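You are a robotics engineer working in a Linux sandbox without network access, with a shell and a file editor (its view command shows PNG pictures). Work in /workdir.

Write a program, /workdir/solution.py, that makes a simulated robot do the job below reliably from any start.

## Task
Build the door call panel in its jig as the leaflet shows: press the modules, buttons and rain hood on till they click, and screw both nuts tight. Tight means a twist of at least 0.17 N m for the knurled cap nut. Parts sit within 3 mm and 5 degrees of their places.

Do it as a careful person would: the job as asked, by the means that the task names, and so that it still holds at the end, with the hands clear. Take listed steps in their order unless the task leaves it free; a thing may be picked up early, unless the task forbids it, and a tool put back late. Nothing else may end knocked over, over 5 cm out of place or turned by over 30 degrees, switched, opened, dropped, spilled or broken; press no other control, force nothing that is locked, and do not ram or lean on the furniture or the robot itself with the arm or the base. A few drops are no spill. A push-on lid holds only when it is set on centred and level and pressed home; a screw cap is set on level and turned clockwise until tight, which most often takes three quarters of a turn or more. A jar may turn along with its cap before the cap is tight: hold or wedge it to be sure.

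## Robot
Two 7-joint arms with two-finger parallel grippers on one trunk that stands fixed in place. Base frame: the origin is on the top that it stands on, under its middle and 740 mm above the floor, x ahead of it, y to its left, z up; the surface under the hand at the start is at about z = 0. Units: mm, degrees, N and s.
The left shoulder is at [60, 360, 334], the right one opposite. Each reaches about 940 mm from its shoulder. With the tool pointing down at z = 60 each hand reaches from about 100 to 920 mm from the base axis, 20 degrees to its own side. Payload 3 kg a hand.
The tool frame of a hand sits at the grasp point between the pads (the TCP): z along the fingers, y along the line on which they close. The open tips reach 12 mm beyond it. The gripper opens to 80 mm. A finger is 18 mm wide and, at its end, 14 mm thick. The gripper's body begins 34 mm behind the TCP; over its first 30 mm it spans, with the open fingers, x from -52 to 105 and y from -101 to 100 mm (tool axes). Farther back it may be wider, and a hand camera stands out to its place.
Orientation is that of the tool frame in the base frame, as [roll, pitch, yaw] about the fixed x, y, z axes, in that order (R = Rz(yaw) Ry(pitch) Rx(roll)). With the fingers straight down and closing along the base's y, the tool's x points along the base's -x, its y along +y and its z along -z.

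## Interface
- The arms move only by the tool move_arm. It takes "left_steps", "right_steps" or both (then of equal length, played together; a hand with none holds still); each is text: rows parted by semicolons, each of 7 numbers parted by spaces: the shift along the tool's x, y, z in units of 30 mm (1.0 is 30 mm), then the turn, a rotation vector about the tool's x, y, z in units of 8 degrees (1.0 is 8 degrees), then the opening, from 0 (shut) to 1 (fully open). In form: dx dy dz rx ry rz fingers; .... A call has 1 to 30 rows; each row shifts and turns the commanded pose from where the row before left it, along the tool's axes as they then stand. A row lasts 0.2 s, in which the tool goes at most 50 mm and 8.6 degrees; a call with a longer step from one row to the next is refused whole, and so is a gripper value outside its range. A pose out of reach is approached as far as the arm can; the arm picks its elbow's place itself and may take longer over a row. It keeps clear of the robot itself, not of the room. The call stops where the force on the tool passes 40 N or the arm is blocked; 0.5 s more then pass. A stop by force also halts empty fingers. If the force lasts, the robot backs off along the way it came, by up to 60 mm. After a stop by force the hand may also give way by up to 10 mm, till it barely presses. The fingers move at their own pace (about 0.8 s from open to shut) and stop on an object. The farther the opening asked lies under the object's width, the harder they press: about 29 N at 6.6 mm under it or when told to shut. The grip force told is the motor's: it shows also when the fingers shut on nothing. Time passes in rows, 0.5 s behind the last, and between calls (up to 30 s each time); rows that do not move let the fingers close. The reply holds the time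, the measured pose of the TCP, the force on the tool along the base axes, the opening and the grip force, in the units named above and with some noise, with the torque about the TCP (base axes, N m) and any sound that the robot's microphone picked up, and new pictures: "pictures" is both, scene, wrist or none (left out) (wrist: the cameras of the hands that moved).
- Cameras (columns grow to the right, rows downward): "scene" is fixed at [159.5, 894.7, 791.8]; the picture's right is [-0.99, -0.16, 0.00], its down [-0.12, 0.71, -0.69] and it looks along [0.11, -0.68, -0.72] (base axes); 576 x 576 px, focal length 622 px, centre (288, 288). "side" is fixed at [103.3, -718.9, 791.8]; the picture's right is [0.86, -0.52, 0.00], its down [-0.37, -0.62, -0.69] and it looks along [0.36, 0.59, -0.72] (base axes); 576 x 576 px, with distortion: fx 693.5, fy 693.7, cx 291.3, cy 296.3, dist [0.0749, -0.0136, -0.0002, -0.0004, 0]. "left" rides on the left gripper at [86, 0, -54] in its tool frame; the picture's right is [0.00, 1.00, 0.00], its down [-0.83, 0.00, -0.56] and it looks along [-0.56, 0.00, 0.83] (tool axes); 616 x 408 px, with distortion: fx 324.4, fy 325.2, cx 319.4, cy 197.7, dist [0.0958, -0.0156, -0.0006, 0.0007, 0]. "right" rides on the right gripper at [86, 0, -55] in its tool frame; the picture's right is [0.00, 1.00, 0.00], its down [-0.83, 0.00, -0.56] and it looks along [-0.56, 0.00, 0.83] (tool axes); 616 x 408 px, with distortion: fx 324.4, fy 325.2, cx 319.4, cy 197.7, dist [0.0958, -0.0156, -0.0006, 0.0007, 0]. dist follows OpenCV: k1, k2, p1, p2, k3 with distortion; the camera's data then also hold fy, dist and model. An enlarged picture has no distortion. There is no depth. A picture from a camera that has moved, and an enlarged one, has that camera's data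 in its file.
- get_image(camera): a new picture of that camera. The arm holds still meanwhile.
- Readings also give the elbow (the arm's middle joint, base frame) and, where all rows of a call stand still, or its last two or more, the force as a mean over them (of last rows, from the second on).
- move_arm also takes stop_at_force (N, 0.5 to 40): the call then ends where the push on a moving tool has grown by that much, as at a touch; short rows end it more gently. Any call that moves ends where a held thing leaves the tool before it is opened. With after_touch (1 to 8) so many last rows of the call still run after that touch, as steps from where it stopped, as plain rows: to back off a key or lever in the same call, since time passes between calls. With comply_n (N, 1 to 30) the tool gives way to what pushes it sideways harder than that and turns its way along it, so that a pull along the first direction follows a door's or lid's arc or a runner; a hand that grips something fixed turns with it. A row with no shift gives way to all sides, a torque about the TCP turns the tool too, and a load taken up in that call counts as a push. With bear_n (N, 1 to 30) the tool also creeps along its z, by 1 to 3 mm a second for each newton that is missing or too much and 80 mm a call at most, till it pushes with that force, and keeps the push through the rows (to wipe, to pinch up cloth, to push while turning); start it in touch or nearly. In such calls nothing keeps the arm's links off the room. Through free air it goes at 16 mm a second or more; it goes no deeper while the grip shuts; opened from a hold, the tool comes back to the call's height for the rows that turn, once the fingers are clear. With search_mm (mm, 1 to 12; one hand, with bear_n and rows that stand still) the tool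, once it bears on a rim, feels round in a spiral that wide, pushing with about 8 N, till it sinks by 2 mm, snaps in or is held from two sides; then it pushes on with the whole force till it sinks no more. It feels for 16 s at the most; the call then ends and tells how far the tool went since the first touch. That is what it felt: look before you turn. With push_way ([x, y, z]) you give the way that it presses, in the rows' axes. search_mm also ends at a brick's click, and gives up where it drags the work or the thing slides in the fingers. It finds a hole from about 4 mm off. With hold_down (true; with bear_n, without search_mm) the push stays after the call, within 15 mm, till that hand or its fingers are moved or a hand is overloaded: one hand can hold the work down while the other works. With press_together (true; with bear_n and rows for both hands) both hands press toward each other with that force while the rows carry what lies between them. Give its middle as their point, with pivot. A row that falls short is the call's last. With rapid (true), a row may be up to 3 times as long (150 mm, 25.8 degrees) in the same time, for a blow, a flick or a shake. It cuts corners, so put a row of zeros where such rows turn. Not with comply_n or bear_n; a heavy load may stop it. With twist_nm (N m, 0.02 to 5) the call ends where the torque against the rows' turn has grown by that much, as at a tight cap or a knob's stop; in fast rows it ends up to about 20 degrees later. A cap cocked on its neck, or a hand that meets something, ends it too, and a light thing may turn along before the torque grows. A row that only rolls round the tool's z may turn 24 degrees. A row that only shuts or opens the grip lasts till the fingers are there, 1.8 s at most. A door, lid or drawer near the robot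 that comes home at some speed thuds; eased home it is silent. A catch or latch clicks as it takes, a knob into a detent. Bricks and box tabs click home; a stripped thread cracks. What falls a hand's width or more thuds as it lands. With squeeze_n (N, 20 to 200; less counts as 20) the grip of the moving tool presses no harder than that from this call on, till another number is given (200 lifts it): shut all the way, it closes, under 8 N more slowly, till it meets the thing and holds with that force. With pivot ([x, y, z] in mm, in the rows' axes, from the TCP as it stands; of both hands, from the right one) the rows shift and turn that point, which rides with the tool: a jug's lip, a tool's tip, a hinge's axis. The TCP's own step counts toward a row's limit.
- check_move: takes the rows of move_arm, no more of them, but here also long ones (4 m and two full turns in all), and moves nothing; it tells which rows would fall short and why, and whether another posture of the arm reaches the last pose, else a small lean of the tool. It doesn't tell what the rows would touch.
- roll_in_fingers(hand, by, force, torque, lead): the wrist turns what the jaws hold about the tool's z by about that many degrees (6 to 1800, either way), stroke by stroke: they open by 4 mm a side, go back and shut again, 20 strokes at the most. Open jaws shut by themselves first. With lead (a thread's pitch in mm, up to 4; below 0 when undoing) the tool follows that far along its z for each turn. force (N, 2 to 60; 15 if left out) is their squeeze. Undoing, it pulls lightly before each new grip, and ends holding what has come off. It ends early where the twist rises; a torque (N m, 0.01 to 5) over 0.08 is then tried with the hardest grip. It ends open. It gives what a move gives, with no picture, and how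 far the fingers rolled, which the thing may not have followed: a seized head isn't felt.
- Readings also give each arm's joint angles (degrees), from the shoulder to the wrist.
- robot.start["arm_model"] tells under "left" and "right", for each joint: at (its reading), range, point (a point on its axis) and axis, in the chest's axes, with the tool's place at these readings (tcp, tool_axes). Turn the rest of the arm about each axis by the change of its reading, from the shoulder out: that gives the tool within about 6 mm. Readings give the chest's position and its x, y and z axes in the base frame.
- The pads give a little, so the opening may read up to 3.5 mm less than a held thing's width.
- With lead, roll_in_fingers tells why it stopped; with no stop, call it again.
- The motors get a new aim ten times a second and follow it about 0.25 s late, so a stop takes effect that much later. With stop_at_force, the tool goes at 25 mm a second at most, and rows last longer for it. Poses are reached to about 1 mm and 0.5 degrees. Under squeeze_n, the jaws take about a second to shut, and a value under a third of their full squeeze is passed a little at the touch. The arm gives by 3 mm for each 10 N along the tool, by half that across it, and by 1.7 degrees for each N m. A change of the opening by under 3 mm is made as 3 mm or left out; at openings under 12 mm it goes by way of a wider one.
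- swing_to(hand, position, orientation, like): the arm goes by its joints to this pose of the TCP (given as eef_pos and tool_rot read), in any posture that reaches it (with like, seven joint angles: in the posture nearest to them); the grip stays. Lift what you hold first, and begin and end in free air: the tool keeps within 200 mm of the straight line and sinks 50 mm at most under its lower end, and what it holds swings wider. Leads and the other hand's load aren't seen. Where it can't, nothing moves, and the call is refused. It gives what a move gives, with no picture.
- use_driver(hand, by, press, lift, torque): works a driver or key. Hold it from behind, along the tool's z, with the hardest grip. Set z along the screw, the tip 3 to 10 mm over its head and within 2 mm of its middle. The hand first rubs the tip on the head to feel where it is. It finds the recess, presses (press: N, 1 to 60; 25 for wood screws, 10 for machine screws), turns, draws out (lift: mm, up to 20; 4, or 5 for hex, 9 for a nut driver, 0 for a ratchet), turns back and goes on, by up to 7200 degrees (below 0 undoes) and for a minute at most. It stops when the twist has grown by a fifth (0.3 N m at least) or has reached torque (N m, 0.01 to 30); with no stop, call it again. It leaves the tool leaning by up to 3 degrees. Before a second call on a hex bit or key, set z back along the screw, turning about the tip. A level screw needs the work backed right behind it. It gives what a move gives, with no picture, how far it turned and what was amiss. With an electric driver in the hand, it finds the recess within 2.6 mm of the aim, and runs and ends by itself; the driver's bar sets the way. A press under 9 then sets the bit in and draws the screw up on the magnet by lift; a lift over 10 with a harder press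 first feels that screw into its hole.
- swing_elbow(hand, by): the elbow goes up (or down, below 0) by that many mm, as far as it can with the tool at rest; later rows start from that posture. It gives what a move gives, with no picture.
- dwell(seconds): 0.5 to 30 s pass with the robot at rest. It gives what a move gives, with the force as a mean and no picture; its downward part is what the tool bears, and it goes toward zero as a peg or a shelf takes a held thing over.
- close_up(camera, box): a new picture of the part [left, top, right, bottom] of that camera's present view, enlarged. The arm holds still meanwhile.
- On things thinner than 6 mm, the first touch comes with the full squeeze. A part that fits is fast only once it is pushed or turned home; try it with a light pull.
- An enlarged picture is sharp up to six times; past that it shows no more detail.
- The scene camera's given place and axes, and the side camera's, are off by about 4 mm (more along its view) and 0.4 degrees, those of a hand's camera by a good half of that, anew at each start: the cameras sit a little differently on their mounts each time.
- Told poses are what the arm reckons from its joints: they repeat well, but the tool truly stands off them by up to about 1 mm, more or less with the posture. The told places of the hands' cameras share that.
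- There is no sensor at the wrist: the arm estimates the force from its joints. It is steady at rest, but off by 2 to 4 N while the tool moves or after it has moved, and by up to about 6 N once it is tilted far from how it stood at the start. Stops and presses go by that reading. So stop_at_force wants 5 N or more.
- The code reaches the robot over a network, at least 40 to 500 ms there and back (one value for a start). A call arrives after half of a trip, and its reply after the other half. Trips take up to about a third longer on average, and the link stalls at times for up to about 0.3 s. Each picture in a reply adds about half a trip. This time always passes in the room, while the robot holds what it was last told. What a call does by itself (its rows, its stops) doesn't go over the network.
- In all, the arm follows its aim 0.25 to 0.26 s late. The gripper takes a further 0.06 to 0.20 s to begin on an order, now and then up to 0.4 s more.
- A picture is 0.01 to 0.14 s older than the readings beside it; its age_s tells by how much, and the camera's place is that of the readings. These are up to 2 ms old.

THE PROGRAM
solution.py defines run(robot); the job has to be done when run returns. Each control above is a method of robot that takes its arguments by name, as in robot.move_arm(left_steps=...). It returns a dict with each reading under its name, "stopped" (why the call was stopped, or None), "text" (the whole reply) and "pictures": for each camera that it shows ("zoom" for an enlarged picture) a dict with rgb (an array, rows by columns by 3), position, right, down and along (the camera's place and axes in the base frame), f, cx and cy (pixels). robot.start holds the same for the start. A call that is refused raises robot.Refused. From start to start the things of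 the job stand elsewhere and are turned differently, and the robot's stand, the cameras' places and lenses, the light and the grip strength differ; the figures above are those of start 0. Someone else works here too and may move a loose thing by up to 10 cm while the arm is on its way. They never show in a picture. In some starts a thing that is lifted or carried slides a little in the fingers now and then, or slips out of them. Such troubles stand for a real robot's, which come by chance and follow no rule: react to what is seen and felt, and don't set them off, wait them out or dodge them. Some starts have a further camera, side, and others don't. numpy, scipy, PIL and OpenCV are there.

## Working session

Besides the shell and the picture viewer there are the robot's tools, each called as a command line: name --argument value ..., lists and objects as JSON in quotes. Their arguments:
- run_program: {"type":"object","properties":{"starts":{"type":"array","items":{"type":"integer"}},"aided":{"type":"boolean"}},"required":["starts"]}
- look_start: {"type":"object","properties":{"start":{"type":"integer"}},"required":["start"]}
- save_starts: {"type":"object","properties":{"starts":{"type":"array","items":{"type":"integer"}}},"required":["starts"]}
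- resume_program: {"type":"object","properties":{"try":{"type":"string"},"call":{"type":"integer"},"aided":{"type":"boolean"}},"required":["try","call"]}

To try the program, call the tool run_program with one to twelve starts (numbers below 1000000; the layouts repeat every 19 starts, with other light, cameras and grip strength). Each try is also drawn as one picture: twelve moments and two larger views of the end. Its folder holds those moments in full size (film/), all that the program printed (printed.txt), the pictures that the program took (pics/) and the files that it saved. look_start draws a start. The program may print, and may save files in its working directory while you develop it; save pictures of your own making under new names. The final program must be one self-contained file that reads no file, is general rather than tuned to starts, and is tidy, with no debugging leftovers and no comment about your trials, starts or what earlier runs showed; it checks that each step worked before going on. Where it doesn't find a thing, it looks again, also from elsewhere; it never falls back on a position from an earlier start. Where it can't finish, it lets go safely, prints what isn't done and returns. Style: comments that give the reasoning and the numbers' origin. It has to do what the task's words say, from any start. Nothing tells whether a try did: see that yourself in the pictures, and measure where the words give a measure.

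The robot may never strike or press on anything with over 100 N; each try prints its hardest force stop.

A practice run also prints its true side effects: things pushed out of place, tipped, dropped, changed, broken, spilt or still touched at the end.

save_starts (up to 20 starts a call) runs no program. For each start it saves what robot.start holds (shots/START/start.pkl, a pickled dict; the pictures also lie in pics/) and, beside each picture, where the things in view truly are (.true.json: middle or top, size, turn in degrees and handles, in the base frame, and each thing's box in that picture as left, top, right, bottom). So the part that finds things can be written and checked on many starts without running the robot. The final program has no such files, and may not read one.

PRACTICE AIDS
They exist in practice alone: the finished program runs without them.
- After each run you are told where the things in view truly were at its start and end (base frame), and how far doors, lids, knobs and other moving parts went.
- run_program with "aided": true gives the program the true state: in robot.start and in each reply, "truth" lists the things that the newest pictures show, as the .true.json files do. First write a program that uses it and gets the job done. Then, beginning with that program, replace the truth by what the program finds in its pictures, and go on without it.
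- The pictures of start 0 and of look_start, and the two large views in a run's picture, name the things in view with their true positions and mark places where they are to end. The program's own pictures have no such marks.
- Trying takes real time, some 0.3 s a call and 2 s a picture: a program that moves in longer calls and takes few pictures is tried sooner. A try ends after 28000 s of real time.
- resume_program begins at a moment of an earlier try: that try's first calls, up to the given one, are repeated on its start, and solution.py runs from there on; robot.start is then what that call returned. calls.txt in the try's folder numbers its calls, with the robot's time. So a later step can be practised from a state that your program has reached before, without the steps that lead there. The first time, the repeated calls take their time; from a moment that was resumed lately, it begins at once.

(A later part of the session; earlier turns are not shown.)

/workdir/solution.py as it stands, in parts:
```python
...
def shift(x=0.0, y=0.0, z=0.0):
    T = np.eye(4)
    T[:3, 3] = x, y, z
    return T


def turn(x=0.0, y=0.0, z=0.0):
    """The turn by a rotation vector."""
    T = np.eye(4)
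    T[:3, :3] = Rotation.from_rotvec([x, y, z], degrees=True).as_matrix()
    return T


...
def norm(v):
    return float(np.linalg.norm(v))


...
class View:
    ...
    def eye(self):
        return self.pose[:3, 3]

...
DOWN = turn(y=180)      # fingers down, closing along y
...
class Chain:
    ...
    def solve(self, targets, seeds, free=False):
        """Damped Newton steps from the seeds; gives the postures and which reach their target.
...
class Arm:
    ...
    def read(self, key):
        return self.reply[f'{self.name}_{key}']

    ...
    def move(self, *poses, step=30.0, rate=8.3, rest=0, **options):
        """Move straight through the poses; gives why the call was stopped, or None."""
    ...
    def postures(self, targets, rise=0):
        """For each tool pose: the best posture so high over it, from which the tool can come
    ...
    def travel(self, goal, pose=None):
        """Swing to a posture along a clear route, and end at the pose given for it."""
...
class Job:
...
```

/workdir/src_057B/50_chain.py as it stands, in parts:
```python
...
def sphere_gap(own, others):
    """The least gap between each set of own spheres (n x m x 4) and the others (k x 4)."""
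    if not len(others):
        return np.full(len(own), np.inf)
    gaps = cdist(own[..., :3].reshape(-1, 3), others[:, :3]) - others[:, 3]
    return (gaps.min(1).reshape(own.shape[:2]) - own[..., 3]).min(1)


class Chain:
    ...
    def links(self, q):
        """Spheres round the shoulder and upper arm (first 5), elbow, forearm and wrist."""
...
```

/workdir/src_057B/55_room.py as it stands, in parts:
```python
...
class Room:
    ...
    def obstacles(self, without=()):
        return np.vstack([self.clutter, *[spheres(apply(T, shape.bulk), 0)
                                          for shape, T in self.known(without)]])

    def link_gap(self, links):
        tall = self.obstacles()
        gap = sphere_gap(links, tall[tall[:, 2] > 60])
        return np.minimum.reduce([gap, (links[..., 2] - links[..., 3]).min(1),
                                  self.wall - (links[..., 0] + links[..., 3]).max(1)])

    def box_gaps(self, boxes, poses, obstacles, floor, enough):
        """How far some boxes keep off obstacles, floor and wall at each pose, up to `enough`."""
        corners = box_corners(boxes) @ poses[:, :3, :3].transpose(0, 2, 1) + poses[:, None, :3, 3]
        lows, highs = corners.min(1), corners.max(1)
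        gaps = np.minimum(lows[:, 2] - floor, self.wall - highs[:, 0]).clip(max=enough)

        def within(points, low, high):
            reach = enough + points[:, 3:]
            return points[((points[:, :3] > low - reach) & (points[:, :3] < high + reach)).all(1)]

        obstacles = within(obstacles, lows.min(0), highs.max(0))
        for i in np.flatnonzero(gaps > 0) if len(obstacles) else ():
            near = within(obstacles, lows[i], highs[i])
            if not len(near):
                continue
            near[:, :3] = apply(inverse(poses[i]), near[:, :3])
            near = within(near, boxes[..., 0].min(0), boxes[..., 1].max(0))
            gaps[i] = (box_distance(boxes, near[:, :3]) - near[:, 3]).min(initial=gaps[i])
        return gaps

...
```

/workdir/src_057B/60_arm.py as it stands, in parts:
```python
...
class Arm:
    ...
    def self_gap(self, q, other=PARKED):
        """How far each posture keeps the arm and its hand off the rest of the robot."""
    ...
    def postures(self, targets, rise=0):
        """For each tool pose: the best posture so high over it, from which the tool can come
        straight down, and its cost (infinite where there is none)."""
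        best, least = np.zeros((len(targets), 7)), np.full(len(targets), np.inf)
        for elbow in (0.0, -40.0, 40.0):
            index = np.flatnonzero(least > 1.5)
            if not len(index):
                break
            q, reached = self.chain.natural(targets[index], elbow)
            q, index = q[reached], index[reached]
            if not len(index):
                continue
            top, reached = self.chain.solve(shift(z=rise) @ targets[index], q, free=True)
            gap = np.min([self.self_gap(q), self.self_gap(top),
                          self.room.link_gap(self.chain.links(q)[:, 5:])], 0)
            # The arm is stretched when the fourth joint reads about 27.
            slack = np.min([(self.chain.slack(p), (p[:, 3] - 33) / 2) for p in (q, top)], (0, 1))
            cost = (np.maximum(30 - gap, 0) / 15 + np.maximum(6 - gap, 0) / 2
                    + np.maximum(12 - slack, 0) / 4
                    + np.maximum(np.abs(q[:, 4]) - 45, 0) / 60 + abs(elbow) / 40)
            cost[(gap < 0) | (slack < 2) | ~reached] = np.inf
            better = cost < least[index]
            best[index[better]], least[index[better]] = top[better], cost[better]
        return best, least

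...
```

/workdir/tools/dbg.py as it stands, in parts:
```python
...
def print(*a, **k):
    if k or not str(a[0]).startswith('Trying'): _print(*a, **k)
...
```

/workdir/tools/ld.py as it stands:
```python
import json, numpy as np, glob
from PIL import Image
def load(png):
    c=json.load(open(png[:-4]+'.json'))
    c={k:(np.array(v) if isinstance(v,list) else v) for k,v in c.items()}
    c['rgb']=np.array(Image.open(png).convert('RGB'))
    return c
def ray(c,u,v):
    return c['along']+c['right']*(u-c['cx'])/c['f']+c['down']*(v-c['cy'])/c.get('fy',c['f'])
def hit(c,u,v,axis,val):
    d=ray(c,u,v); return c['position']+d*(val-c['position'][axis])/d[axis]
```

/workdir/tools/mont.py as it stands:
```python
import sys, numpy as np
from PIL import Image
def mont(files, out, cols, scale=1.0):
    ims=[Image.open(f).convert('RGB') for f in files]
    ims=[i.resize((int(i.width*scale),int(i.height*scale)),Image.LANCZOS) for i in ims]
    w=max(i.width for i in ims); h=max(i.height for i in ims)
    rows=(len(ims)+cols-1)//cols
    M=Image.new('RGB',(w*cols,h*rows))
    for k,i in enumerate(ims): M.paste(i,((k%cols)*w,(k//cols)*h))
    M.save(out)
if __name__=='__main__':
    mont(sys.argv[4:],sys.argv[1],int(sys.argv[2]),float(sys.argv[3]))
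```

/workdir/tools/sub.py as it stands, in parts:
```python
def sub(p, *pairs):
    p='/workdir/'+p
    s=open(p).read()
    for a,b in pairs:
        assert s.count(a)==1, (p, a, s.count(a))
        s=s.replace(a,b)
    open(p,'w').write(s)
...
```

View /workdir/view/m.png

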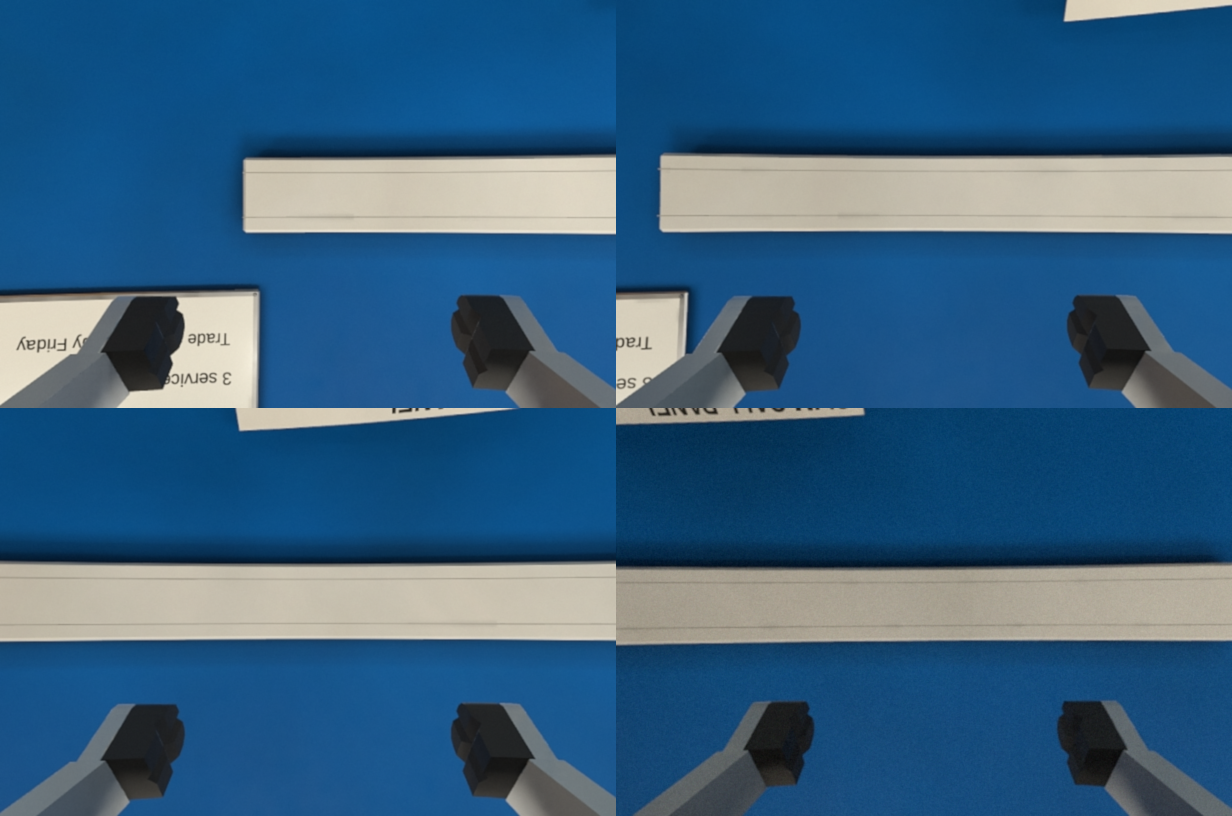

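```bash
cd /workdir; cat > /tmp/tri.py <<'EOF'
import json, numpy as np, cv2
def ray(path, uv):
    c = json.load(open(path))
    K = np.array([[c['f'],0,c['cx']],[0,c['fy'],c['cy']],[0,0,1]])
    x, y = cv2.undistortPoints(np.array([[uv]], float), K, np.array(c['dist'], float))[0,0]
    return np.array(c['position']), np.array(c['along']) + x*np.array(c['right']) + y*np.array(c['down'])
def tri(*obs):
    A = np.zeros((3,3)); b = np.zeros(3)
    for p, uv in obs:
        o, d = ray(p, uv); d /= np.linalg.norm(d); M = np.eye(3) - np.outer(d,d); A += M; b += M@o
    return np.linalg.solve(A, b).round()
if __name__ == '__main__':
    R = 'runs/059_start4205/pics/'
    print('duct low', tri((R+'089_right.json',(244,158)),(R+'094_right.json',(44,154))))
    print('duct high', tri((R+'089_right.json',(244,233)),(R+'094_right.json',(44,231))))
    print('notice', tri((R+'089_right.json',(259,291)),(R+'094_right.json',(72,293))))
EOF
python3 /tmp/tri.py
cat > /tmp/tail.py <<'EOF'


def run(robot):
    job = Job(robot)
    for arm in job.arms:
        up = shift(z=420 - arm.aim[2, 3]) @ arm.aim
        arm.move(shift(z=np.clip(350 - arm.aim[2, 3], 0, 100)) @ arm.aim,
                 shift(x=min(0, 520 - up[0, 3])) @ up)
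    left, right = job.arms
    for arm, y in ((right, -450), (right, -200), (left, 300), (left, 550)):
        T = shift(380, y, 520) @ turn(y=-55) @ DOWN
        (q,), (cost,) = arm.postures(T[None])
        try:
            arm.travel(q, T)
        except Exception as e:
            print('fail', e)
            continue
        robot.dwell(seconds=0.5)
        robot.get_image(camera=arm.name)
EOF
cat src_054/[1-7]*.py /tmp/tail.py > solution.py
python3 - <<'EOF'
import pickle
for n in range(19):
    s = pickle.load(open(f'/workdir/shots/{n}/start.pkl','rb'))
    print(n, s['left_eef_pos'], s['right_eef_pos'])
EOF
```

```text
duct low [ 760. -550.  423.]
duct high [ 761. -550.  522.]
notice [ 789. -534.  606.]
0 [619.8, -7.3, 248.3] [551.9, -422.4, 273.5]
1 [592.6, 206.2, 292.1] [520.4, -327.4, 322.7]
2 [552.4, 90.2, 305.8] [434.3, -322.7, 243.6]
3 [569.3, -73.1, 341.8] [364.4, -477.2, 343.5]
4 [578.5, 280.6, 251.4] [558.2, -113.1, 283.9]
5 [542.8, 318.5, 343.6] [607.9, -131.3, 281.9]
6 [603.3, 205.3, 286.7] [605.0, -327.2, 333.4]
7 [488.3, 323.5, 315.9] [544.1, -137.0, 322.3]
8 [511.2, 275.9, 280.8] [466.2, -225.0, 240.7]
9 [525.6, 46.9, 326.4] [458.9, -380.2, 284.3]
10 [554.0, 161.6, 322.6] [500.9, -212.7, 263.9]
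11 [578.3, 321.9, 295.3] [508.0, -151.0, 330.8]
12 [611.8, 295.6, 273.6] [597.5, -164.2, 327.6]
13 [555.5, 127.1, 291.8] [585.7, -290.2, 327.7]
14 [552.9, 312.7, 324.7] [583.3, -230.7, 296.6]
15 [605.0, 331.0, 252.9] [553.2, -89.8, 298.8]
16 [496.5, 294.5, 264.8] [586.6, -187.5, 325.3]
17 [460.3, 420.7, 293.8] [537.1, -7.5, 331.8]
18 [484.7, -18.5, 320.6] [427.7, -360.8, 336.2]
```

run_program --starts '[3,8,12,16]' --aided true

```text
start 3: the program ran to its end; ended at 60 s after 37 calls; force stops 0; side effects: none; picture: runs/060_start3/film.png
truly, at the start (base frame, mm): panel backplate middle [388.0, 16.0, 21.0], turned -90.0 degrees; long bus board middle [171.0, 201.0, 9.0], turned 59.0 degrees; panel fascia middle [457.0, 119.0, 10.0], turned -92.0 degrees; camera module middle [445.0, -127.0, 13.0], turned 9.0 degrees; speaker module middle [191.0, -313.0, 13.0], turned 113.0 degrees; red flat button middle [467.0, -310.0, 9.0], turned 70.0 degrees; yellow flat button middle [385.0, -396.0, 9.0], turned -102.0 degrees; green flat button middle [172.0, -235.0, 9.0], turned -17.0 degrees; blue flat button middle [365.0, -215.0, 9.0], turned -162.0 degrees; reader module middle [486.0, -393.0, 13.0], turned 55.0 degrees; knurled cap nut middle [349.0, -313.0, 7.0], turned 65.0 degrees; knurled cap nut middle [441.0, -234.0, 7.0], turned 109.0 degrees; rain hood middle [247.0, -526.0, 17.0], turned -85.0 degrees; leaflet middle [645.0, -1.0, 133.0], turned -98.0 degrees
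truly, at the end (base frame, mm): panel backplate middle [388.0, 16.0, 21.0], turned -90.0 degrees; long bus board middle [171.0, 201.0, 9.0], turned 59.0 degrees; panel fascia middle [457.0, 119.0, 10.0], turned -92.0 degrees; camera module middle [445.0, -127.0, 13.0], turned 9.0 degrees; speaker module middle [191.0, -313.0, 13.0], turned 113.0 degrees; red flat button middle [467.0, -310.0, 9.0], turned 70.0 degrees; yellow flat button middle [385.0, -396.0, 9.0], turned -102.0 degrees; green flat button middle [172.0, -235.0, 9.0], turned -17.0 degrees; blue flat button middle [365.0, -215.0, 9.0], turned -162.0 degrees; reader module middle [486.0, -393.0, 13.0], turned 55.0 degrees; knurled cap nut middle [349.0, -313.0, 7.0], turned 65.0 degrees; knurled cap nut middle [441.0, -234.0, 7.0], turned 109.0 degrees; rain hood middle [247.0, -526.0, 17.0], turned -85.0 degrees

start 8: the program ran to its end; ended at 54 s after 34 calls; force stops 0; side effects: none; picture: runs/060_start8/film.png
truly, at the start (base frame, mm): panel backplate middle [353.0, 301.0, 21.0], turned -96.0 degrees; long bus board middle [245.0, 691.0, 9.0], turned -9.0 degrees; panel fascia middle [447.0, 261.0, 10.0], turned -93.0 degrees; camera module middle [386.0, -52.0, 13.0], turned 78.0 degrees; speaker module middle [532.0, 88.0, 13.0], turned -166.0 degrees; red flat button middle [305.0, -99.0, 9.0], turned 58.0 degrees; yellow flat button middle [108.0, -218.0, 9.0], turned 135.0 degrees; green flat button middle [294.0, -31.0, 9.0], turned -50.0 degrees; blue flat button middle [132.0, 108.0, 9.0], turned 66.0 degrees; reader module middle [395.0, 7.0, 13.0], turned 73.0 degrees; knurled cap nut middle [199.0, 131.0, 7.0], turned -62.0 degrees; knurled cap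 nut middle [645.0, 70.0, 7.0], turned 42.0 degrees; rain hood middle [367.0, -230.0, 17.0], turned -63.0 degrees; leaflet middle [641.0, 348.0, 133.0], turned -79.0 degrees; sealed screw tub middle [696.0, -250.0, 32.0], turned -86.0 degrees; wire reel middle [686.0, -360.0, 24.0], turned -83.0 degrees
truly, at the end (base frame, mm): panel backplate middle [353.0, 301.0, 21.0], turned -96.0 degrees; long bus board middle [245.0, 691.0, 9.0], turned -9.0 degrees; panel fascia middle [447.0, 261.0, 10.0], turned -93.0 degrees; camera module middle [386.0, -52.0, 13.0], turned 78.0 degrees; speaker module middle [532.0, 88.0, 13.0], turned -166.0 degrees; red flat button middle [305.0, -99.0, 9.0], turned 58.0 degrees; yellow flat button middle [108.0, -218.0, 9.0], turned 135.0 degrees; green flat button middle [294.0, -31.0, 9.0], turned -50.0 degrees; blue flat button middle [132.0, 108.0, 9.0], turned 66.0 degrees; reader module middle [395.0, 7.0, 13.0], turned 73.0 degrees; knurled cap nut middle [199.0, 131.0, 7.0], turned -62.0 degrees; knurled cap nut middle [645.0, 70.0, 7.0], turned 42.0 degrees; rain hood middle [367.0, -230.0, 17.0], turned -63.0 degrees

start 12: the program ran to its end; ended at 61 s after 35 calls; force stops 0; side effects: none; picture: runs/060_start12/film.png
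truly, at the start (base frame, mm): panel backplate middle [344.0, 217.0, 21.0], turned -85.0 degrees; long bus board middle [434.0, 500.0, 9.0], turned 159.0 degrees; panel fascia middle [484.0, 178.0, 10.0], turned -79.0 degrees; camera module middle [134.0, 57.0, 13.0], turned -91.0 degrees; speaker module middle [261.0, 2.0, 13.0], turned 32.0 degrees; red flat button middle [336.0, -157.0, 9.0], turned -85.0 degrees; yellow flat button middle [455.0, -99.0, 9.0], turned 154.0 degrees; green flat button middle [56.0, 112.0, 9.0], turned -89.0 degrees; blue flat button middle [373.0, -74.0, 9.0], turned 64.0 degrees; reader module middle [367.0, -11.0, 13.0], turned 72.0 degrees; knurled cap nut middle [197.0, -137.0, 7.0], turned 161.0 degrees; knurled cap nut middle [467.0, -4.0, 7.0], turned -24.0 degrees; rain hood middle [591.0, -170.0, 17.0], turned 177.0 degrees; leaflet middle [665.0, 200.0, 133.0], turned -91.0 degrees; sealed screw tub middle [696.0, -300.0, 32.0], turned -86.0 degrees; wire reel middle [686.0, -410.0, 24.0], turned -83.0 degrees
truly, at the end (base frame, mm): panel backplate middle [344.0, 217.0, 21.0], turned -85.0 degrees; long bus board middle [434.0, 500.0, 9.0], turned 159.0 degrees; panel fascia middle [484.0, 178.0, 10.0], turned -79.0 degrees; camera module middle [134.0, 57.0, 13.0], turned -91.0 degrees; speaker module middle [261.0, 2.0, 13.0], turned 32.0 degrees; red flat button middle [336.0, -157.0, 9.0], turned -85.0 degrees; yellow flat button middle [455.0, -99.0, 9.0], turned 154.0 degrees; green flat button middle [56.0, 112.0, 9.0], turned -89.0 degrees; blue flat button middle [373.0, -74.0, 9.0], turned 64.0 degrees; reader module middle [367.0, -11.0, 13.0], turned 72.0 degrees; knurled cap nut middle [197.0,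 -137.0, 7.0], turned 161.0 degrees; knurled cap nut middle [467.0, -4.0, 7.0], turned -24.0 degrees; rain hood middle [591.0, -170.0, 17.0], turned 177.0 degrees

start 16: the program ran to its end; ended at 63 s after 36 calls; force stops 0; side effects: none; picture: runs/060_start16/film.png
truly, at the start (base frame, mm): panel backplate middle [361.0, 207.0, 21.0], turned -95.0 degrees; long bus board middle [346.0, 639.0, 9.0], turned 23.0 degrees; panel fascia middle [441.0, 260.0, 10.0], turned -89.0 degrees; camera module middle [257.0, 7.0, 13.0], turned 180.0 degrees; speaker module middle [197.0, -206.0, 13.0], turned -96.0 degrees; red flat button middle [496.0, 256.0, 9.0], turned 7.0 degrees; yellow flat button middle [299.0, -148.0, 9.0], turned -168.0 degrees; green flat button middle [498.0, 136.0, 9.0], turned 106.0 degrees; blue flat button middle [106.0, 17.0, 9.0], turned -38.0 degrees; reader module middle [107.0, -139.0, 13.0], turned 99.0 degrees; knurled cap nut middle [495.0, -97.0, 7.0], turned -178.0 degrees; knurled cap nut middle [388.0, -137.0, 7.0], turned 128.0 degrees; rain hood middle [427.0, 5.0, 17.0], turned -45.0 degrees; leaflet middle [635.0, 253.0, 133.0], turned -91.0 degrees; sealed screw tub middle [696.0, -250.0, 32.0], turned -86.0 degrees; wire reel middle [686.0, -360.0, 24.0], turned -83.0 degrees
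truly, at the end (base frame, mm): panel backplate middle [361.0, 207.0, 21.0], turned -95.0 degrees; long bus board middle [346.0, 639.0, 9.0], turned 23.0 degrees; panel fascia middle [441.0, 260.0, 10.0], turned -89.0 degrees; camera module middle [257.0, 7.0, 13.0], turned 180.0 degrees; speaker module middle [197.0, -206.0, 13.0], turned -96.0 degrees; red flat button middle [496.0, 256.0, 9.0], turned 7.0 degrees; yellow flat button middle [299.0, -148.0, 9.0], turned -168.0 degrees; green flat button middle [498.0, 136.0, 9.0], turned 106.0 degrees; blue flat button middle [106.0, 17.0, 9.0], turned -38.0 degrees; reader module middle [107.0, -139.0, 13.0], turned 99.0 degrees; knurled cap nut middle [495.0, -97.0, 7.0], turned -178.0 degrees; knurled cap nut middle [388.0, -137.0, 7.0], turned 128.0 degrees; rain hood middle [427.0, 5.0, 17.0], turned -45.0 degrees
```

```bash
cd /workdir; cp solution_055_clean.py solution.py; python3 tools/mont.py view/m.png 4 0.5 $(ls runs/060*/pics/*.png | grep -v /000_); ls runs/060*/pics/*.png | grep -v /000_
```

```text
runs/060_start12/pics/015_right.png
runs/060_start12/pics/021_right.png
runs/060_start12/pics/040_left.png
runs/060_start12/pics/045_left.png
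runs/060_start16/pics/015_right.png
runs/060_start16/pics/023_right.png
runs/060_start16/pics/041_left.png
runs/060_start16/pics/046_left.png
runs/060_start3/pics/016_right.png
runs/060_start3/pics/024_right.png
runs/060_start3/pics/042_left.png
runs/060_start3/pics/047_left.png
runs/060_start8/pics/015_right.png
runs/060_start8/pics/020_right.png
runs/060_start8/pics/038_left.png
runs/060_start8/pics/043_left.png
```

View /workdir/view/m.png

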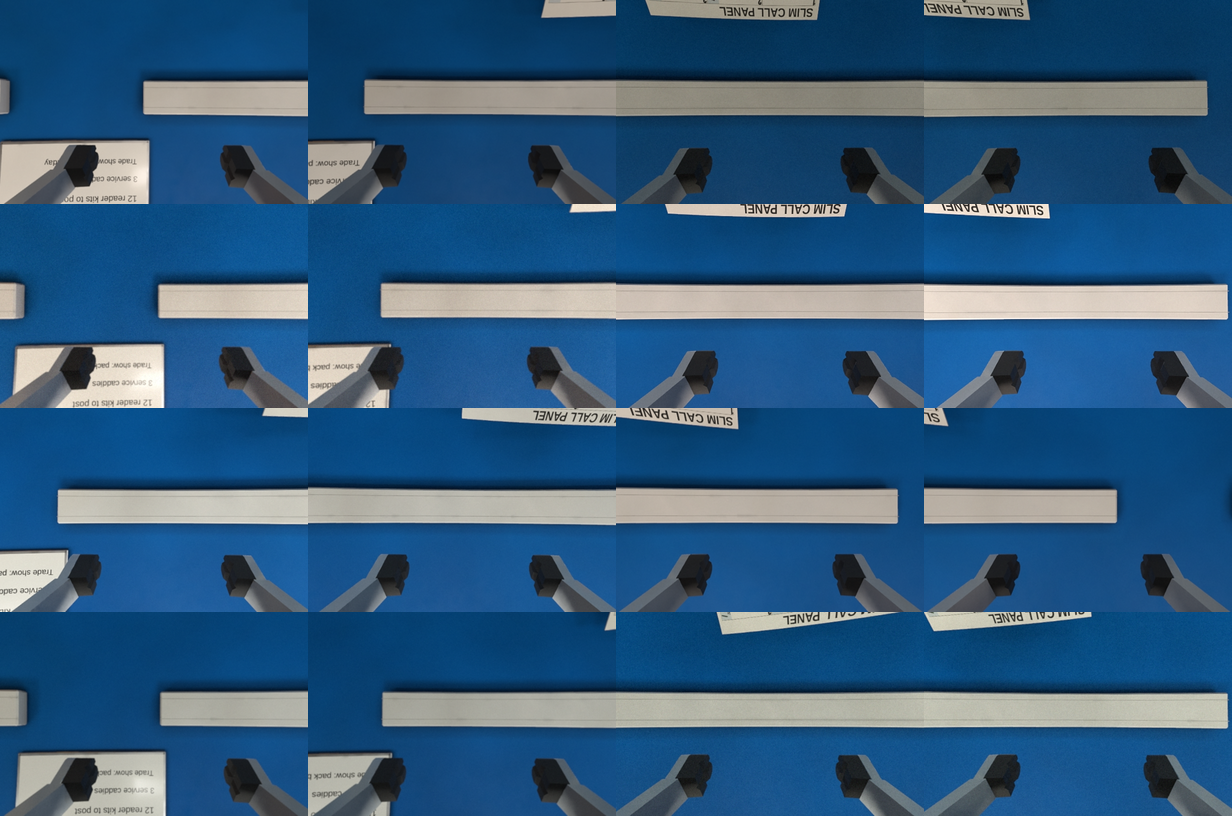

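```bash
cd /workdir/tools; cat > /tmp/e.py <<'EOF'
from sub import *
sub('src/55_room.py',
("""    def link_gap(self, links):
        tall = self.obstacles()
        gap = sphere_gap(links, tall[tall[:, 2] > 60])
        return np.minimum.reduce([gap, (links[..., 2] - links[..., 3]).min(1),
                                  self.wall - (links[..., 0] + links[..., 3]).max(1)])
""",
"""    def wall_gaps(self, points):
        \"\"\"From 420 mm up a cable duct runs along the wall, and stands out from it by 40 mm.\"\"\"
        return self.wall - points[..., 0] - np.clip(points[..., 2] - 360, 0, 40)

    def link_gap(self, links):
        tall, centres, radii = self.obstacles(), links[..., :3], links[..., 3:]
        return np.minimum.reduce([sphere_gap(links, tall[tall[:, 2] > 60]),
                                  (centres - radii)[..., 2].min(1),
                                  self.wall_gaps(centres + radii).min(1)])
"""),
("np.minimum(lows[:, 2] - floor, self.wall - highs[:, 0])", "np.minimum(lows[:, 2] - floor, self.wall_gaps(highs))"))
EOF
python3 - < /tmp/e.py; cd ..; grep -n "wall" src/*.py | grep -v "side wall\|walls"; cat tools/flip.py tools/quick.py tools/dbg.py; sed -n 1,60p tools/dry.py; grep -h "wall" runs/05[4-7]*/log.txt runs/05[4-7]*/printed.txt | sort | uniq -c | head
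```

```text
src/20_shapes.py:176:        profile = [(0, 4), (0, 14.8), (1.2, 16), (3, 16), (3, 4)]     # a wall, with its lead-in
src/25_colour.py:39:    """The usual colour of the mat in a picture; the wall is of a much deeper blue."""
src/55_room.py:54:        # Till the table has been seen, the hands stay high and come no nearer to the wall.
src/55_room.py:55:        self.floor, self.wall = 290.0, 720.0
src/55_room.py:88:        # The table ends 40 mm beyond the mat, and the wall stands right behind it.
src/55_room.py:89:        self.floor, self.wall = 45.0, self.mat[1, 0] + 35
src/55_room.py:118:    def wall_gaps(self, points):
src/55_room.py:119:        """From 420 mm up a cable duct runs along the wall, and stands out from it by 40 mm."""
src/55_room.py:120:        return self.wall - points[..., 0] - np.clip(points[..., 2] - 360, 0, 40)
src/55_room.py:126:                                  self.wall_gaps(centres + radii).min(1)])
src/55_room.py:129:        """How far some boxes keep off obstacles, floor and wall at each pose, up to `enough`."""
src/55_room.py:132:        gaps = np.minimum(lows[:, 2] - floor, self.wall_gaps(highs)).clip(max=enough)
src/65_grasp.py:56:        # The heights of the hand at which each point of a wall lies in the planes of a tip's faces.
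src/65_grasp.py:64:        # A wall should meet its 14 mm thick finger in the middle, or the finger slips off.
src/70_job.py:288:            # Pressed by one wall, the hood would only tilt.


# ---- harness: lay the fascia the wrong way up first ----
def _lay(job, t, rest):
    P = job.planner
    for _ in range(4):
        if t.pose is None: job.finder.seek(t)
        P.obstacles, P.rated = job.room.obstacles([t]), {}
        ms = [m for spot in itertools.islice(P.spots(t.pose, job.seat(t) @ shift(0, 200, 0)), 25) for m in P.to_table(t, t.pose, spot, rest)[:1]
              if abs(rest[2, 0]) > .9 or box_distance(job.jig.shape.bounds, apply(inverse(job.jig.pose) @ m.result, t.shape.bulk)).min() > 40]
        if not ms: return log('HARNESS no move')
        m = min(ms, key=lambda m: m.cost)
        log('HARNESS', m.arm.name, 'cost %.1f w %.0f' % (m.cost, m.width), 'G', ypr(m.grasp), '->', ypr(m.result))
        try:
            job.pick(t, m); job.lay_down(m.arm, m.target, m.result); return
        except job.troubles: job.recover(t)
_build = Job.build
def build(self):
    t = next(p for p in self.parts if p.kind == 'fascia')
    k = (5, 3, 5, 4)[int(abs(self.arms[0].lens['f']) * 10) % 4]; log('HARNESS k', k)
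    _lay(self, t, t.shape.rests[1]); _lay(self, t, t.shape.rests[k])
    log('HARNESS done', k)
    if QUICK:
        t.lose()
        for _ in range(8):
            self.attempt(t, straight=False)
            if t.pose is not None and t.pose[2, 2] > .9: break
        if t.pose is not None: self.finder.scan(*t.middle[:2], 450)
        return
    old = self.attempt
    def attempt(part, straight=True):
        if part is t and not _S.get('lost'): _S['lost'] = 1; t.lose()
        old(part, straight)
    self.attempt = attempt
    _build(self)
Job.build = build
QUICK = True


# ---- development logging ----
import os, sys, time, warnings
warnings.simplefilter('ignore')
np.set_printoptions(precision=2, suppress=True, linewidth=200)
_S = dict(n=0, t=0.0, calls=0, robot=None, truth=None)
_LOG = open('log.txt', 'w', buffering=1)
def log(*a): print('%4d %6.1f' % (_S['calls'], _S['t']), *a, file=_LOG)
def ypr(T): return ' '.join('%.1f' % v for v in np.r_[T[:3, 3], Rotation.from_matrix(T[:3, :3]).as_euler('xyz', degrees=True)])
def vec(v): return '[' + ' '.join('%.2f' % x for x in v) + ']'
def _wrap(owner, name, after):
    old = owner[name] if isinstance(owner, dict) else getattr(owner, name)
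    def new(*a, **k):
        r = old(*a, **k); after(r, *a, **k); return r
    owner.__setitem__(name, new) if isinstance(owner, dict) else setattr(owner, name, new)
def _save(view, items, tag):
    im = view.rgb.copy()
    for shape, T in items:
        for u, v in view.project(apply(T, shape.points[view.visible(shape, T)])):
            cv2.circle(im, (int(u * 16), int(v * 16)), 10, (255, 0, 255), -1, cv2.LINE_AA, 4)
    name = 'o%04d_%s.jpg' % (_S['calls'], tag); cv2.imwrite(name, im[..., ::-1], [cv2.IMWRITE_JPEG_QUALITY, 88])
def _keep(view, tag, **more):
    import pickle
    pickle.dump(dict(rgb=cv2.imencode('.png', view.rgb)[1], f=view.f, centre=view.centre, pose=view.pose, mat=view.mat, robot=view.robot, truth=_S['truth'], **more), open('v%04d_%s.pkl' % (_S['calls'], tag), 'wb'))
def _kind(shape): return next((k for k, s in SHAPES.items() if s is shape), 'panel')
def _fit(r, shape, guess, views, freedom, axes=np.eye(4)):
    f = sys._getframe(2); who = f.f_code.co_name
    if who in ('confirm', 'inspect', 'settle'): return
    if who == '<listcomp>': who = sys._getframe(3).f_code.co_name
    if who == 'view_load' and freedom[0] == 3 and r[1] < .45: return
    d = difference(guess, r[0]); R = axes[:3, :3]
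    log('  fit', who, _kind(shape), 'sup %.2f' % r[1], 'by', vec(np.r_[d[:3] @ R, d[3:] @ R]), '' if who in ('view_load', 'fit_mount') else ypr(r[0]))
    _save(views[0], [(shape, r[0])], who + '_' + _kind(shape))
_wrap(globals(), 'fit_pose', _fit)
def _confirm(r, view, shape, guess):
    if sys._getframe(2).f_code.co_name == 'identify': return
    log('  confirm', _kind(shape), 'score %.2f paint %.2f' % (r[0], paint_scores(view, paint_template(shape, r[1], 4), r[1][None])[0]), 'by', vec(difference(guess, r[1])), ypr(r[1])); _save(view, [(shape, r[1])], 'confirm_' + _kind(shape))
_wrap(globals(), 'confirm', _confirm)
def _identify(r, view, kinds, spots, pitch, *a):
    if pitch < 10: _keep(view, 'id', spots=spots, kinds=list(kinds))
    second = next((e for e in r if e[1] != r[0][1]), None) if r else None
    log('  identify', len(spots), '%.2f %s %s' % (r[0][0], r[0][1], ypr(r[0][2])) if r else list(kinds), '| %.2f %s' % second[:2] if second else '')
    if r and (pitch < 10 or r[0][0] > .4): _save(view, [(SHAPES[r[0][1]], r[0][2])], 'id_' + r[0][1])
_wrap(globals(), 'identify', _identify)
def _lean(T): return round(math.copysign(math.degrees(math.acos(min(1, -T[2, 2]))), T[2, 0]))
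def _plan(m, self, thing, seat, *a):
    log('PLAN', thing.kind, 'cpu %.0f' % time.process_time(), *([] if m.arm is None else [m.arm.name, 'cost %.1f w %.0f lean %d/%d' % (m.cost, m.width, _lean(thing.pose @ m.grasp), _lean(m.target @ m.grasp)), 'G', ypr(m.grasp), '->', 'seat' if m.result is None else ypr(m.result)]))
_wrap(Planner, 'plan', _plan)
def _down(r, self, arm, target):
    c = box_corners(arm.load.thing.shape.bounds); off = apply(arm.pose @ inverse(arm.load.grasp), c) - apply(target, c)
    log('  down' if r < 3.5 else '  HIGH', arm.load.thing.kind, 'mean', vec(off.mean(0)), 'max %.1f' % off[:, 2].max())
_wrap(Job, 'height_over', _down)
_wrap(Job, 'lower', lambda r, self, arm, target: log('  lower %.2f' % r))
_wrap(Arm, 'random_route', lambda r, self, a, b, n: log('  random_route', self.name, None if r is None else len(r), a.round(), b.round(), n))
_note = Arm.note
def note(self, reply):
    _S['t'] = reply['time']
    extra = [l[:130] for l in reply['text'].split('\n') if not l.startswith(('left_', 'right_', 'chest', 'time', 'stops so')) and 'joints allow' not in l and 'changed by as much' not in l]
    f = sys._getframe(2); who = f.f_code.co_name
    if who == 'look' or who == 'touch' and not extra[1:] and 'heard' not in reply['text']: pass
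    elif extra or reply['stopped'] or who == 'press_hood' or who == 'grip' and self.gap == 0 and f.f_back.f_code.co_name != 'screw':
        n = self.name
        log('   ', who, n[0], 'z %.1f' % reply[n + '_eef_pos'][2], 'F', reply[n + '_contact_force'], 'M', reply[n + '_moment'], 'o', reply[n + '_opening'], reply[n + '_grip_force'], 'STOP' if reply['stopped'] else '', *extra)
    _note(self, reply)
Arm.note = note
def _ti(self, *a): Exception.__init__(self, *a); log('TROUBLE', *a)
Trouble.__init__ = _ti
class Spy:
    def __init__(self, robot):
        self._r = robot
        if 'left' not in (robot.start.get('pictures') or {}) or 'right' not in robot.start['pictures']:
            pics = {n: robot.get_image(camera=n)['pictures'][n] for n in ('left', 'right')}
            self.start = {**robot.start, 'pictures': pics}
    def __getattr__(self, k):
        v = getattr(self._r, k)
        if k in ('start', 'Refused'): return v
        def call(**kw):
            _S['calls'] += 1
            try: r = v(**kw)
            except self._r.Refused as e:
                log('REFUSED', k, str(e)[:100], np.round(kw.get('like', 0), 0), 'from', _S.get('q', {}).get(kw.get('hand')), 'other', _S.get('q', {}).get({'left': 'right', 'right': 'left'}.get(kw.get('hand')))); raise
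            if 'left_joint angles' in r: _S['q'] = {n: np.round(r[n + '_joint angles']) for n in ('left', 'right')}
            if k == 'dwell': _S['last'] = r
            if k == 'close_up' and 'last' in _S:
                n, l = kw['camera'], _S['last']; T = shift(*l[n + '_eef_pos']); T[:3, :3] = Rotation.from_euler('xyz', l[n + '_tool_rot'], degrees=True).as_matrix()
                print(n, _S['calls'], *apply(inverse(T), r['pictures']['zoom']['position']).round(2), file=open('mounts.txt', 'a'))
            if r.get('truth'): _S['truth'] = r['truth']
            return r
        return call
def _truth(r, self, arm, part, *a):
    seat = self.seat(part, part.pose); d = difference(seat, part.pose); R = self.jig.pose[:3, :3]
    t = [t for t in _S['truth'] or [] if part.kind in t['name'] and norm(np.array(t['centre']) - part.middle) < 30]
    log('  CHECK', part.kind, 'miss %.1f' % r, vec(np.r_[d[:3] @ R, d[3:] @ R]), *([t[0]['centre'], t[0]['yaw'], t[0].get('tilt')] if t else []))
_wrap(Job, 'check_seat', _truth)
_wrap(Job, 'free_turn', lambda r, self, arm, stud, way: way > 0 and log('  stroke', 8 * len(r), 'z %.1f aim %.1f nut %.1f' % (arm.pose[2, 3], arm.aim[2, 3], stud[2, 3]), 'F', arm.read('contact_force'), 'o', arm.read('opening')))
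def _inspect(r, self, thing, guess):
    log('  inspect', thing.kind, '%.2f' % r, 'guess', ypr(guess), *([] if thing.pose is None else ['now', ypr(thing.pose)]), *[[t['centre'], t['yaw'], t.get('tilt')] for t in _S['truth'] or [] if thing.kind in t['name'] and norm(np.array(t['centre']) - apply(guess, thing.shape.middle)) < 60])
    for i, v in enumerate(_S["round"][:1]): _save(v, [(thing.shape, guess if thing.pose is None else thing.pose)], 'inspect%d' % i)
def _round(r, self, thing, point, height, corners=None):
    _S['round'] = r
    for i, v in enumerate(r): _keep(v, 'round%d' % i, kind=thing.kind, point=point, known=[(_kind(s), T) for s, T in self.room.known([thing])], tool=v.blockers[0][1], area=self.room.mat)
_wrap(Finder, 'inspect', _inspect); _wrap(Finder, 'views_round', _round)
import pickle, base64
def _dump(job):
    r = job.room
    st = dict(things=[{k: v for k, v in vars(t).items() if k != 'shape'} for t in (*r.things, r.leaflet)], room={k: v for k, v in vars(r).items() if k not in ('things', 'leaflet')},
              arms=[dict(mat=a.mat, aim=a.aim, gap=a.gap, camera=a.camera) for a in job.arms])
    pickle.dump(st, open('state_%04d.pkl' % _S['calls'], 'wb'))
def _restore(job, st):
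    r = job.room
    for t, d in zip((*r.things, r.leaflet), st['things']): vars(t).update(d)
    vars(r).update(st['room'])
    for a, d in zip(job.arms, st['arms']): vars(a).update(d)
_advance = Job.advance
def advance(self, part, *a): _dump(self); return _advance(self, part, *a)
Job.advance = advance
_run = run
_print = print
def print(*a, **k):
    if k or not str(a[0]).startswith('Trying'): _print(*a, **k)
def run(robot):
    _run(Spy(robot)); log('END cpu %.0f' % time.process_time())
"""Dry run of planning and routes on a kinematic stand-in: dry.py N.. | dry.py RUN CALL"""
import sys,time,pickle
from truthfit import *
np.set_printoptions(precision=1, suppress=True, linewidth=200)
class Fake:
    class Refused(Exception): pass
    def __init__(s,n):
        s.start=pickle.load(open('/workdir/shots/%d/start.pkl'%(n%19),'rb')); s.r={k:v for k,v in s.start.items() if k not in('pictures',)}; s.r['stopped']=None; s.r['text']=''; s.swings=0
    def put(s,a,q):
        T=a.chain.forward(q)[0][0]; n=a.name; s.r=dict(s.r)
        s.r[n+'_joint angles']=list(np.ravel(q)); s.r[n+'_eef_pos']=T[:3,3]; s.r[n+'_tool_rot']=Rotation.from_matrix(T[:3,:3]).as_euler('xyz',degrees=True); return s.r
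    def swing_to(s,hand,position,orientation,like):
        s.swings+=1; a=s.arms[hand]; T=shift(*position); T[:3,:3]=Rotation.from_euler('xyz',orientation,degrees=True).as_matrix(); return s.put(a,a.chain.solve(T[None],np.array(like),free=True)[0])
    def check_move(s,**k): return {'text':''}
    def move_arm(s,**k):
        n='left' if 'left_steps' in k else 'right'; a=s.arms[n]; q=np.array(s.r[n+'_joint angles']); T=a.chain.forward(q)[0][0]
        for row in k[n+'_steps'].split(';'):
            v=np.array(row.split(),float); T=T@shift(*v[:3]*30)@turn(*v[3:6]*8); q,ok=a.chain.solve(T[None],q,free=True)
        s.put(a,q); s.r[n+'_opening']=max(v[6]*80,getattr(s,'width',0)); return s.r
def make(n):
    r=Fake(n); job=Job(r); r.arms={a.name:a for a in job.arms}; room=job.room
    room.floor=45; room.wall=780-50*(n%19 in (13,15)); room.mat=np.array([[-45,-650],[room.wall-35,850]])
    for k,T in true_poses(n):
        t=room.leaflet if k=='leaflet' else next(t for t in room.things if t.kind==k and t.pose is None)
        t.pose=T
    job.jig.seated=True
    for a in job.arms: a.reply=r.put(a,PARKED); a.aim=a.pose
    for a in job.arms: a.reply=r.r
    return r,job
def restore(job,st):
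    r=job.room
    for t,d in zip((*r.things,r.leaflet),st['things']): vars(t).update(d)
    vars(r).update(st['room'])
def lean(T): return round(math.copysign(math.degrees(math.acos(min(1,-T[2,2]))),T[2,0]))
def step(r,job,t,m):
    a=m.arm; r.width=0; a.grip(m.width+JAW_ROOM); stage='seat'
    try:
        if m.result is None: job.approach(a,m.target@m.grasp)
        stage='pick'; job.approach(a,t.pose@m.grasp); a.move(t.pose@m.grasp); r.width=m.width; a.grip(0)
        old=t.pose; a.load=Load(t,m.grasp,m.width); t.pose=None; a.rise(a.aim); stage='carry'
        job.approach(a,m.target@m.grasp); a.move(m.target@m.grasp); t.pose=m.target if m.result is None else m.result; a.let_go(); r.width=0
        t.fitted=t.seated=m.result is None
    except Trouble as e:
        job.planner.failures.append(job.planner.at)
        if a.load: t.pose=old; a.let_go()
        return '%s: %s'%(stage,e)
def play(n,r,job):
    out=[]; t00=time.process_time()
    for t in job.parts:
        for k in range(6):
            if t.fitted: break
            m=job.planner.plan(t,job.seat(t))
            if m.arm is None: out.append('%s NOPLAN'%t.kind); break
            d='%s %s %.1f w%d l%d/%d%s'%(t.kind[:3],m.arm.name[0],m.cost,m.width,lean(t.pose@m.grasp),lean(m.target@m.grasp),'' if m.result is None else '>(%d,%d)'%tuple(m.result[:2,3]))
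            e=step(r,job,t,m)
            if e or m.cost>(5 if m.result is None else 9): out.append(d+(' !!'+e if e else ''))
        if not t.fitted: t.pose=job.seat(t); t.fitted=t.seated=True; out.append(t.kind+' FAILED')
    print(n,'T%d'%(time.process_time()-t00),'sw%d'%r.swings,' | '.join(out),flush=True)
if __name__=='__main__':
    if '_' in sys.argv[1]:
```

```bash
cd /workdir/tools; cat > /tmp/e.py <<'EOF'
from sub import *
sub('src/60_arm.py',
("""            gap = np.min([self.self_gap(q), self.self_gap(top),
                          self.room.link_gap(self.chain.links(q)[:, 5:])], 0)
""",
"""            gap = np.min([(self.self_gap(p), self.room.link_gap(self.chain.links(p)[:, 5:]))
                          for p in (q, top)], (0, 1))
"""))
EOF
python3 - < /tmp/e.py; cd ..; cat tools/mk2.sh; head -12 tools/truthfit.py; tools/mk2.sh; nproc; cd tools; (seq 0 18 | xargs -P 4 -n 1 python3 dry.py) 2>&1 | sort -n | cut -c1-260; cd ..; cp solution_055_clean.py solution.py
```

```text
#!/bin/sh
cd /workdir; cat src/[1-7]*.py "$@" > solution.py
from dev import *
from sv import *
from layouts import layout, SHORT
np.set_printoptions(precision=2,suppress=True,linewidth=170)
JIGY={**{k:250 for k in (4,5,8,11,14,16,17)},**{k:200 for k in (7,10,12,13,15)},1:150,6:150,9:150,0:100,2:50,18:50,3:-50}
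def true_poses(n):
    out=[('jig',on_table(205 if n%19 in (13,15) else 255,JIGY[n%19],-90))]
    for t in layout(n%19):
        name=SHORT.get(t['name'])
        if name not in SHAPES: continue
        T=on_table(*t['centre'][:2],t['yaw'])
        if name in ('red','yellow','green','blue'): T=T@shift(0,0,9)@turn(y=90)@shift(0,0,-13)
2
Still running in the background as job /tmp/bash_jobs.1000/de6857c7ea61 (pid 6542).
```

```bash
cd /workdir; J=/tmp/bash_jobs.1000/de6857c7ea61; cat $J/rc 2>/dev/null; cat $J/stdout | tail -30; ps aux | grep dry.py | head; cmp solution.py solution_055_clean.py; diff src/60_arm.py src_057B/60_arm.py
```

```text
0
from layouts import layout, SHORT
np.set_printoptions(precision=2,suppress=True,linewidth=170)
JIGY={**{k:250 for k in (4,5,8,11,14,16,17)},**{k:200 for k in (7,10,12,13,15)},1:150,6:150,9:150,0:100,2:50,18:50,3:-50}
def true_poses(n):
    out=[('jig',on_table(205 if n%19 in (13,15) else 255,JIGY[n%19],-90))]
    for t in layout(n%19):
        name=SHORT.get(t['name'])
        if name not in SHAPES: continue
        T=on_table(*t['centre'][:2],t['yaw'])
        if name in ('red','yellow','green','blue'): T=T@shift(0,0,9)@turn(y=90)@shift(0,0,-13)
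2
0 T44 sw184 boa l 6.2 w28 l15/15 | blu r 12.0 w30 l-30/45>(370,-120)
1 T52 sw275 boa l 7.1 w11 l30/30
2 T50 sw212 
3 T59 sw218 gre l 9.7 w25 l-15/-15>(440,-113) | blu l 10.0 w30 l45/-30>(370,-220)
4 T92 sw224 boa l 9.3 w28 l-30/-30>(570,-120) | cam r 5.1 w29 l-15/-15 | red l 9.9 w30 l-30/45>(270,-20) | blu r 10.2 w30 l45/-30>(270,-20) | nut l 14.7 w22 l-15/-15>(310,-80) | nut r 7.9 w22 l0/0 | hoo r 6.1 w3 l0/0
5 T61 sw245 cam r 5.1 w29 l-15/-15 | red r 10.0 w30 l-15/-15>(480,-6) | fas l 4.2 w48 l0/0 !!seat: the left arm cannot reach down there | fas l 4.3 w48 l0/0 !!seat: the left arm cannot reach down there | nut r 7.9 w22 l0/0 | hoo r 5.6 w3 l-15/-15
6 T36 sw235 boa l 7.0 w28 l15/15
7 T83 sw213 nut r 5.5 w22 l-15/-15 | hoo r 6.0 w2 l0/0
8 T64 sw232 cam r 5.1 w29 l-15/-15 | yel l 10.2 w25 l-15/-15>(359,-106) | nut r 7.8 w22 l0/0 | hoo r 5.8 w3 l-15/-15
9 T75 sw266 red r 10.3 w30 l15/15>(99,113) | gre r 10.2 w30 l15/15>(540,-153) | blu l 9.5 w30 l-15/-15>(540,-133)
10 T46 sw215 nut r 5.5 w22 l-15/-15
11 T104 sw311 cam r 5.1 w29 l-15/-15 | nut r 7.8 w22 l0/0 | hoo r 7.1 w2 l-15/-15
12 T59 sw201 gre r 13.2 w30 l15/15>(97,120) | nut r 7.5 w22 l-15/-15
13 T105 sw242 cam r 6.0 w29 l-15/-15 | spe r 5.7 w30 l-15/-15 | gre r 9.2 w30 l45/-30>(450,-80) | nut r 12.5 w22 l-30/-30 | hoo r 6.4 w2 l-30/-30
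14 T68 sw282 cam r 5.1 w29 l-15/-15 | nut r 7.8 w22 l0/0 | hoo r 5.6 w3 l-15/-15
15 T133 sw305 cam r 5.6 w29 l-15/-15 | spe r 5.1 w30 l-30/-30 | yel l 10.1 w25 l-15/-15>(500,-13) | nut r 12.2 w22 l-30/-30 | hoo r 6.5 w2 l-30/-30
16 T72 sw344 cam r 5.1 w29 l-15/-15 | gre r 10.1 w25 l0/0>(600,-53) | nut r 7.9 w22 l0/0 | hoo r 5.6 w3 l-15/-15
17 T95 sw268 boa l 10.2 w28 l30/30>(510,-240) | cam r 5.1 w29 l-15/-15 | nut r 8.0 w22 l0/0 | nut r 7.8 w22 l-30/-30 | hoo r 5.9 w3 l-15/-15
18 T51 sw211 nut r 5.7 w22 l-15/-15
agent     6638  0.0  0.0   4320  2632 ?        S    23:58   0:00 grep dry.py
157,158c157,158
<             gap = np.min([(self.self_gap(p), self.room.link_gap(self.chain.links(p)[:, 5:]))
<                           for p in (q, top)], (0, 1))
---
>             gap = np.min([self.self_gap(q), self.self_gap(top),
>                           self.room.link_gap(self.chain.links(q)[:, 5:])], 0)
```

```bash
cd /workdir; cat tools/dev.py | head -20; mv src src_new; for v in src_054 src_057B; do cp -r $v src; tools/mk2.sh; (cd tools; python3 dry.py 5 | cut -c1-300); rm -r src; done; mv src_new src; cp solution_055_clean.py solution.py
```

```text
import sys, glob, json, os
sys.path.insert(0,'/workdir/tools')
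from ld import load
for _f in sorted(glob.glob('/workdir/src/*.py')):
    exec(compile(open(_f).read(),_f,'exec'),globals())
from PIL import Image
def overlay(view, items, scale=1):
    im=cv2.resize(view.rgb,None,fx=scale,fy=scale,interpolation=cv2.INTER_CUBIC)
    for shape,T in items:
        idx=view.visible(shape,T)
        for u,v in (view.project(apply(T,shape.points[idx]))+.5)*scale-.5:
            cv2.circle(im,(int(u*16),int(v*16)),14,(255,0,255),-1,cv2.LINE_AA,4)
    return im
def sheet(ims,out,cols,scale=1.0):
    ims=[cv2.resize(i,None,fx=scale,fy=scale,interpolation=cv2.INTER_AREA) for i in ims]
    w=max(i.shape[1] for i in ims); h=max(i.shape[0] for i in ims); rows=(len(ims)+cols-1)//cols
    M=np.zeros((h*rows,w*cols,3),np.uint8)
    for k,i in enumerate(ims): M[(k//cols)*h:(k//cols)*h+i.shape[0],(k%cols)*w:(k%cols)*w+i.shape[1]]=i
    Image.fromarray(M).save(out)
def fmt(T): return str(np.r_[T[:3,3],rotvec(T)].round(2).tolist())
5 T58 sw237 cam r 5.1 w29 l-15/-15 | red r 10.0 w30 l-15/-15>(480,-6) | fas l 4.2 w48 l0/0 !!seat: the left arm cannot reach down there | fas l 4.3 w48 l0/0 !!seat: the left arm cannot reach down there | nut r 7.9 w22 l0/0 | hoo r 5.6 w3 l-15/-15
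5 T59 sw237 cam r 5.1 w29 l-15/-15 | red r 10.0 w30 l-15/-15>(480,-6) | fas l 4.2 w48 l0/0 !!seat: the left arm cannot reach down there | fas l 4.3 w48 l0/0 !!seat: the left arm cannot reach down there | nut r 7.9 w22 l0/0 | hoo r 5.6 w3 l-15/-15
```

```bash
cd /workdir; tools/mk2.sh tools/dbg.py tools/flip.py tools/quick.py; python3 -c "import ast;ast.parse(open('solution.py').read())"
```

```text
(no output)
```

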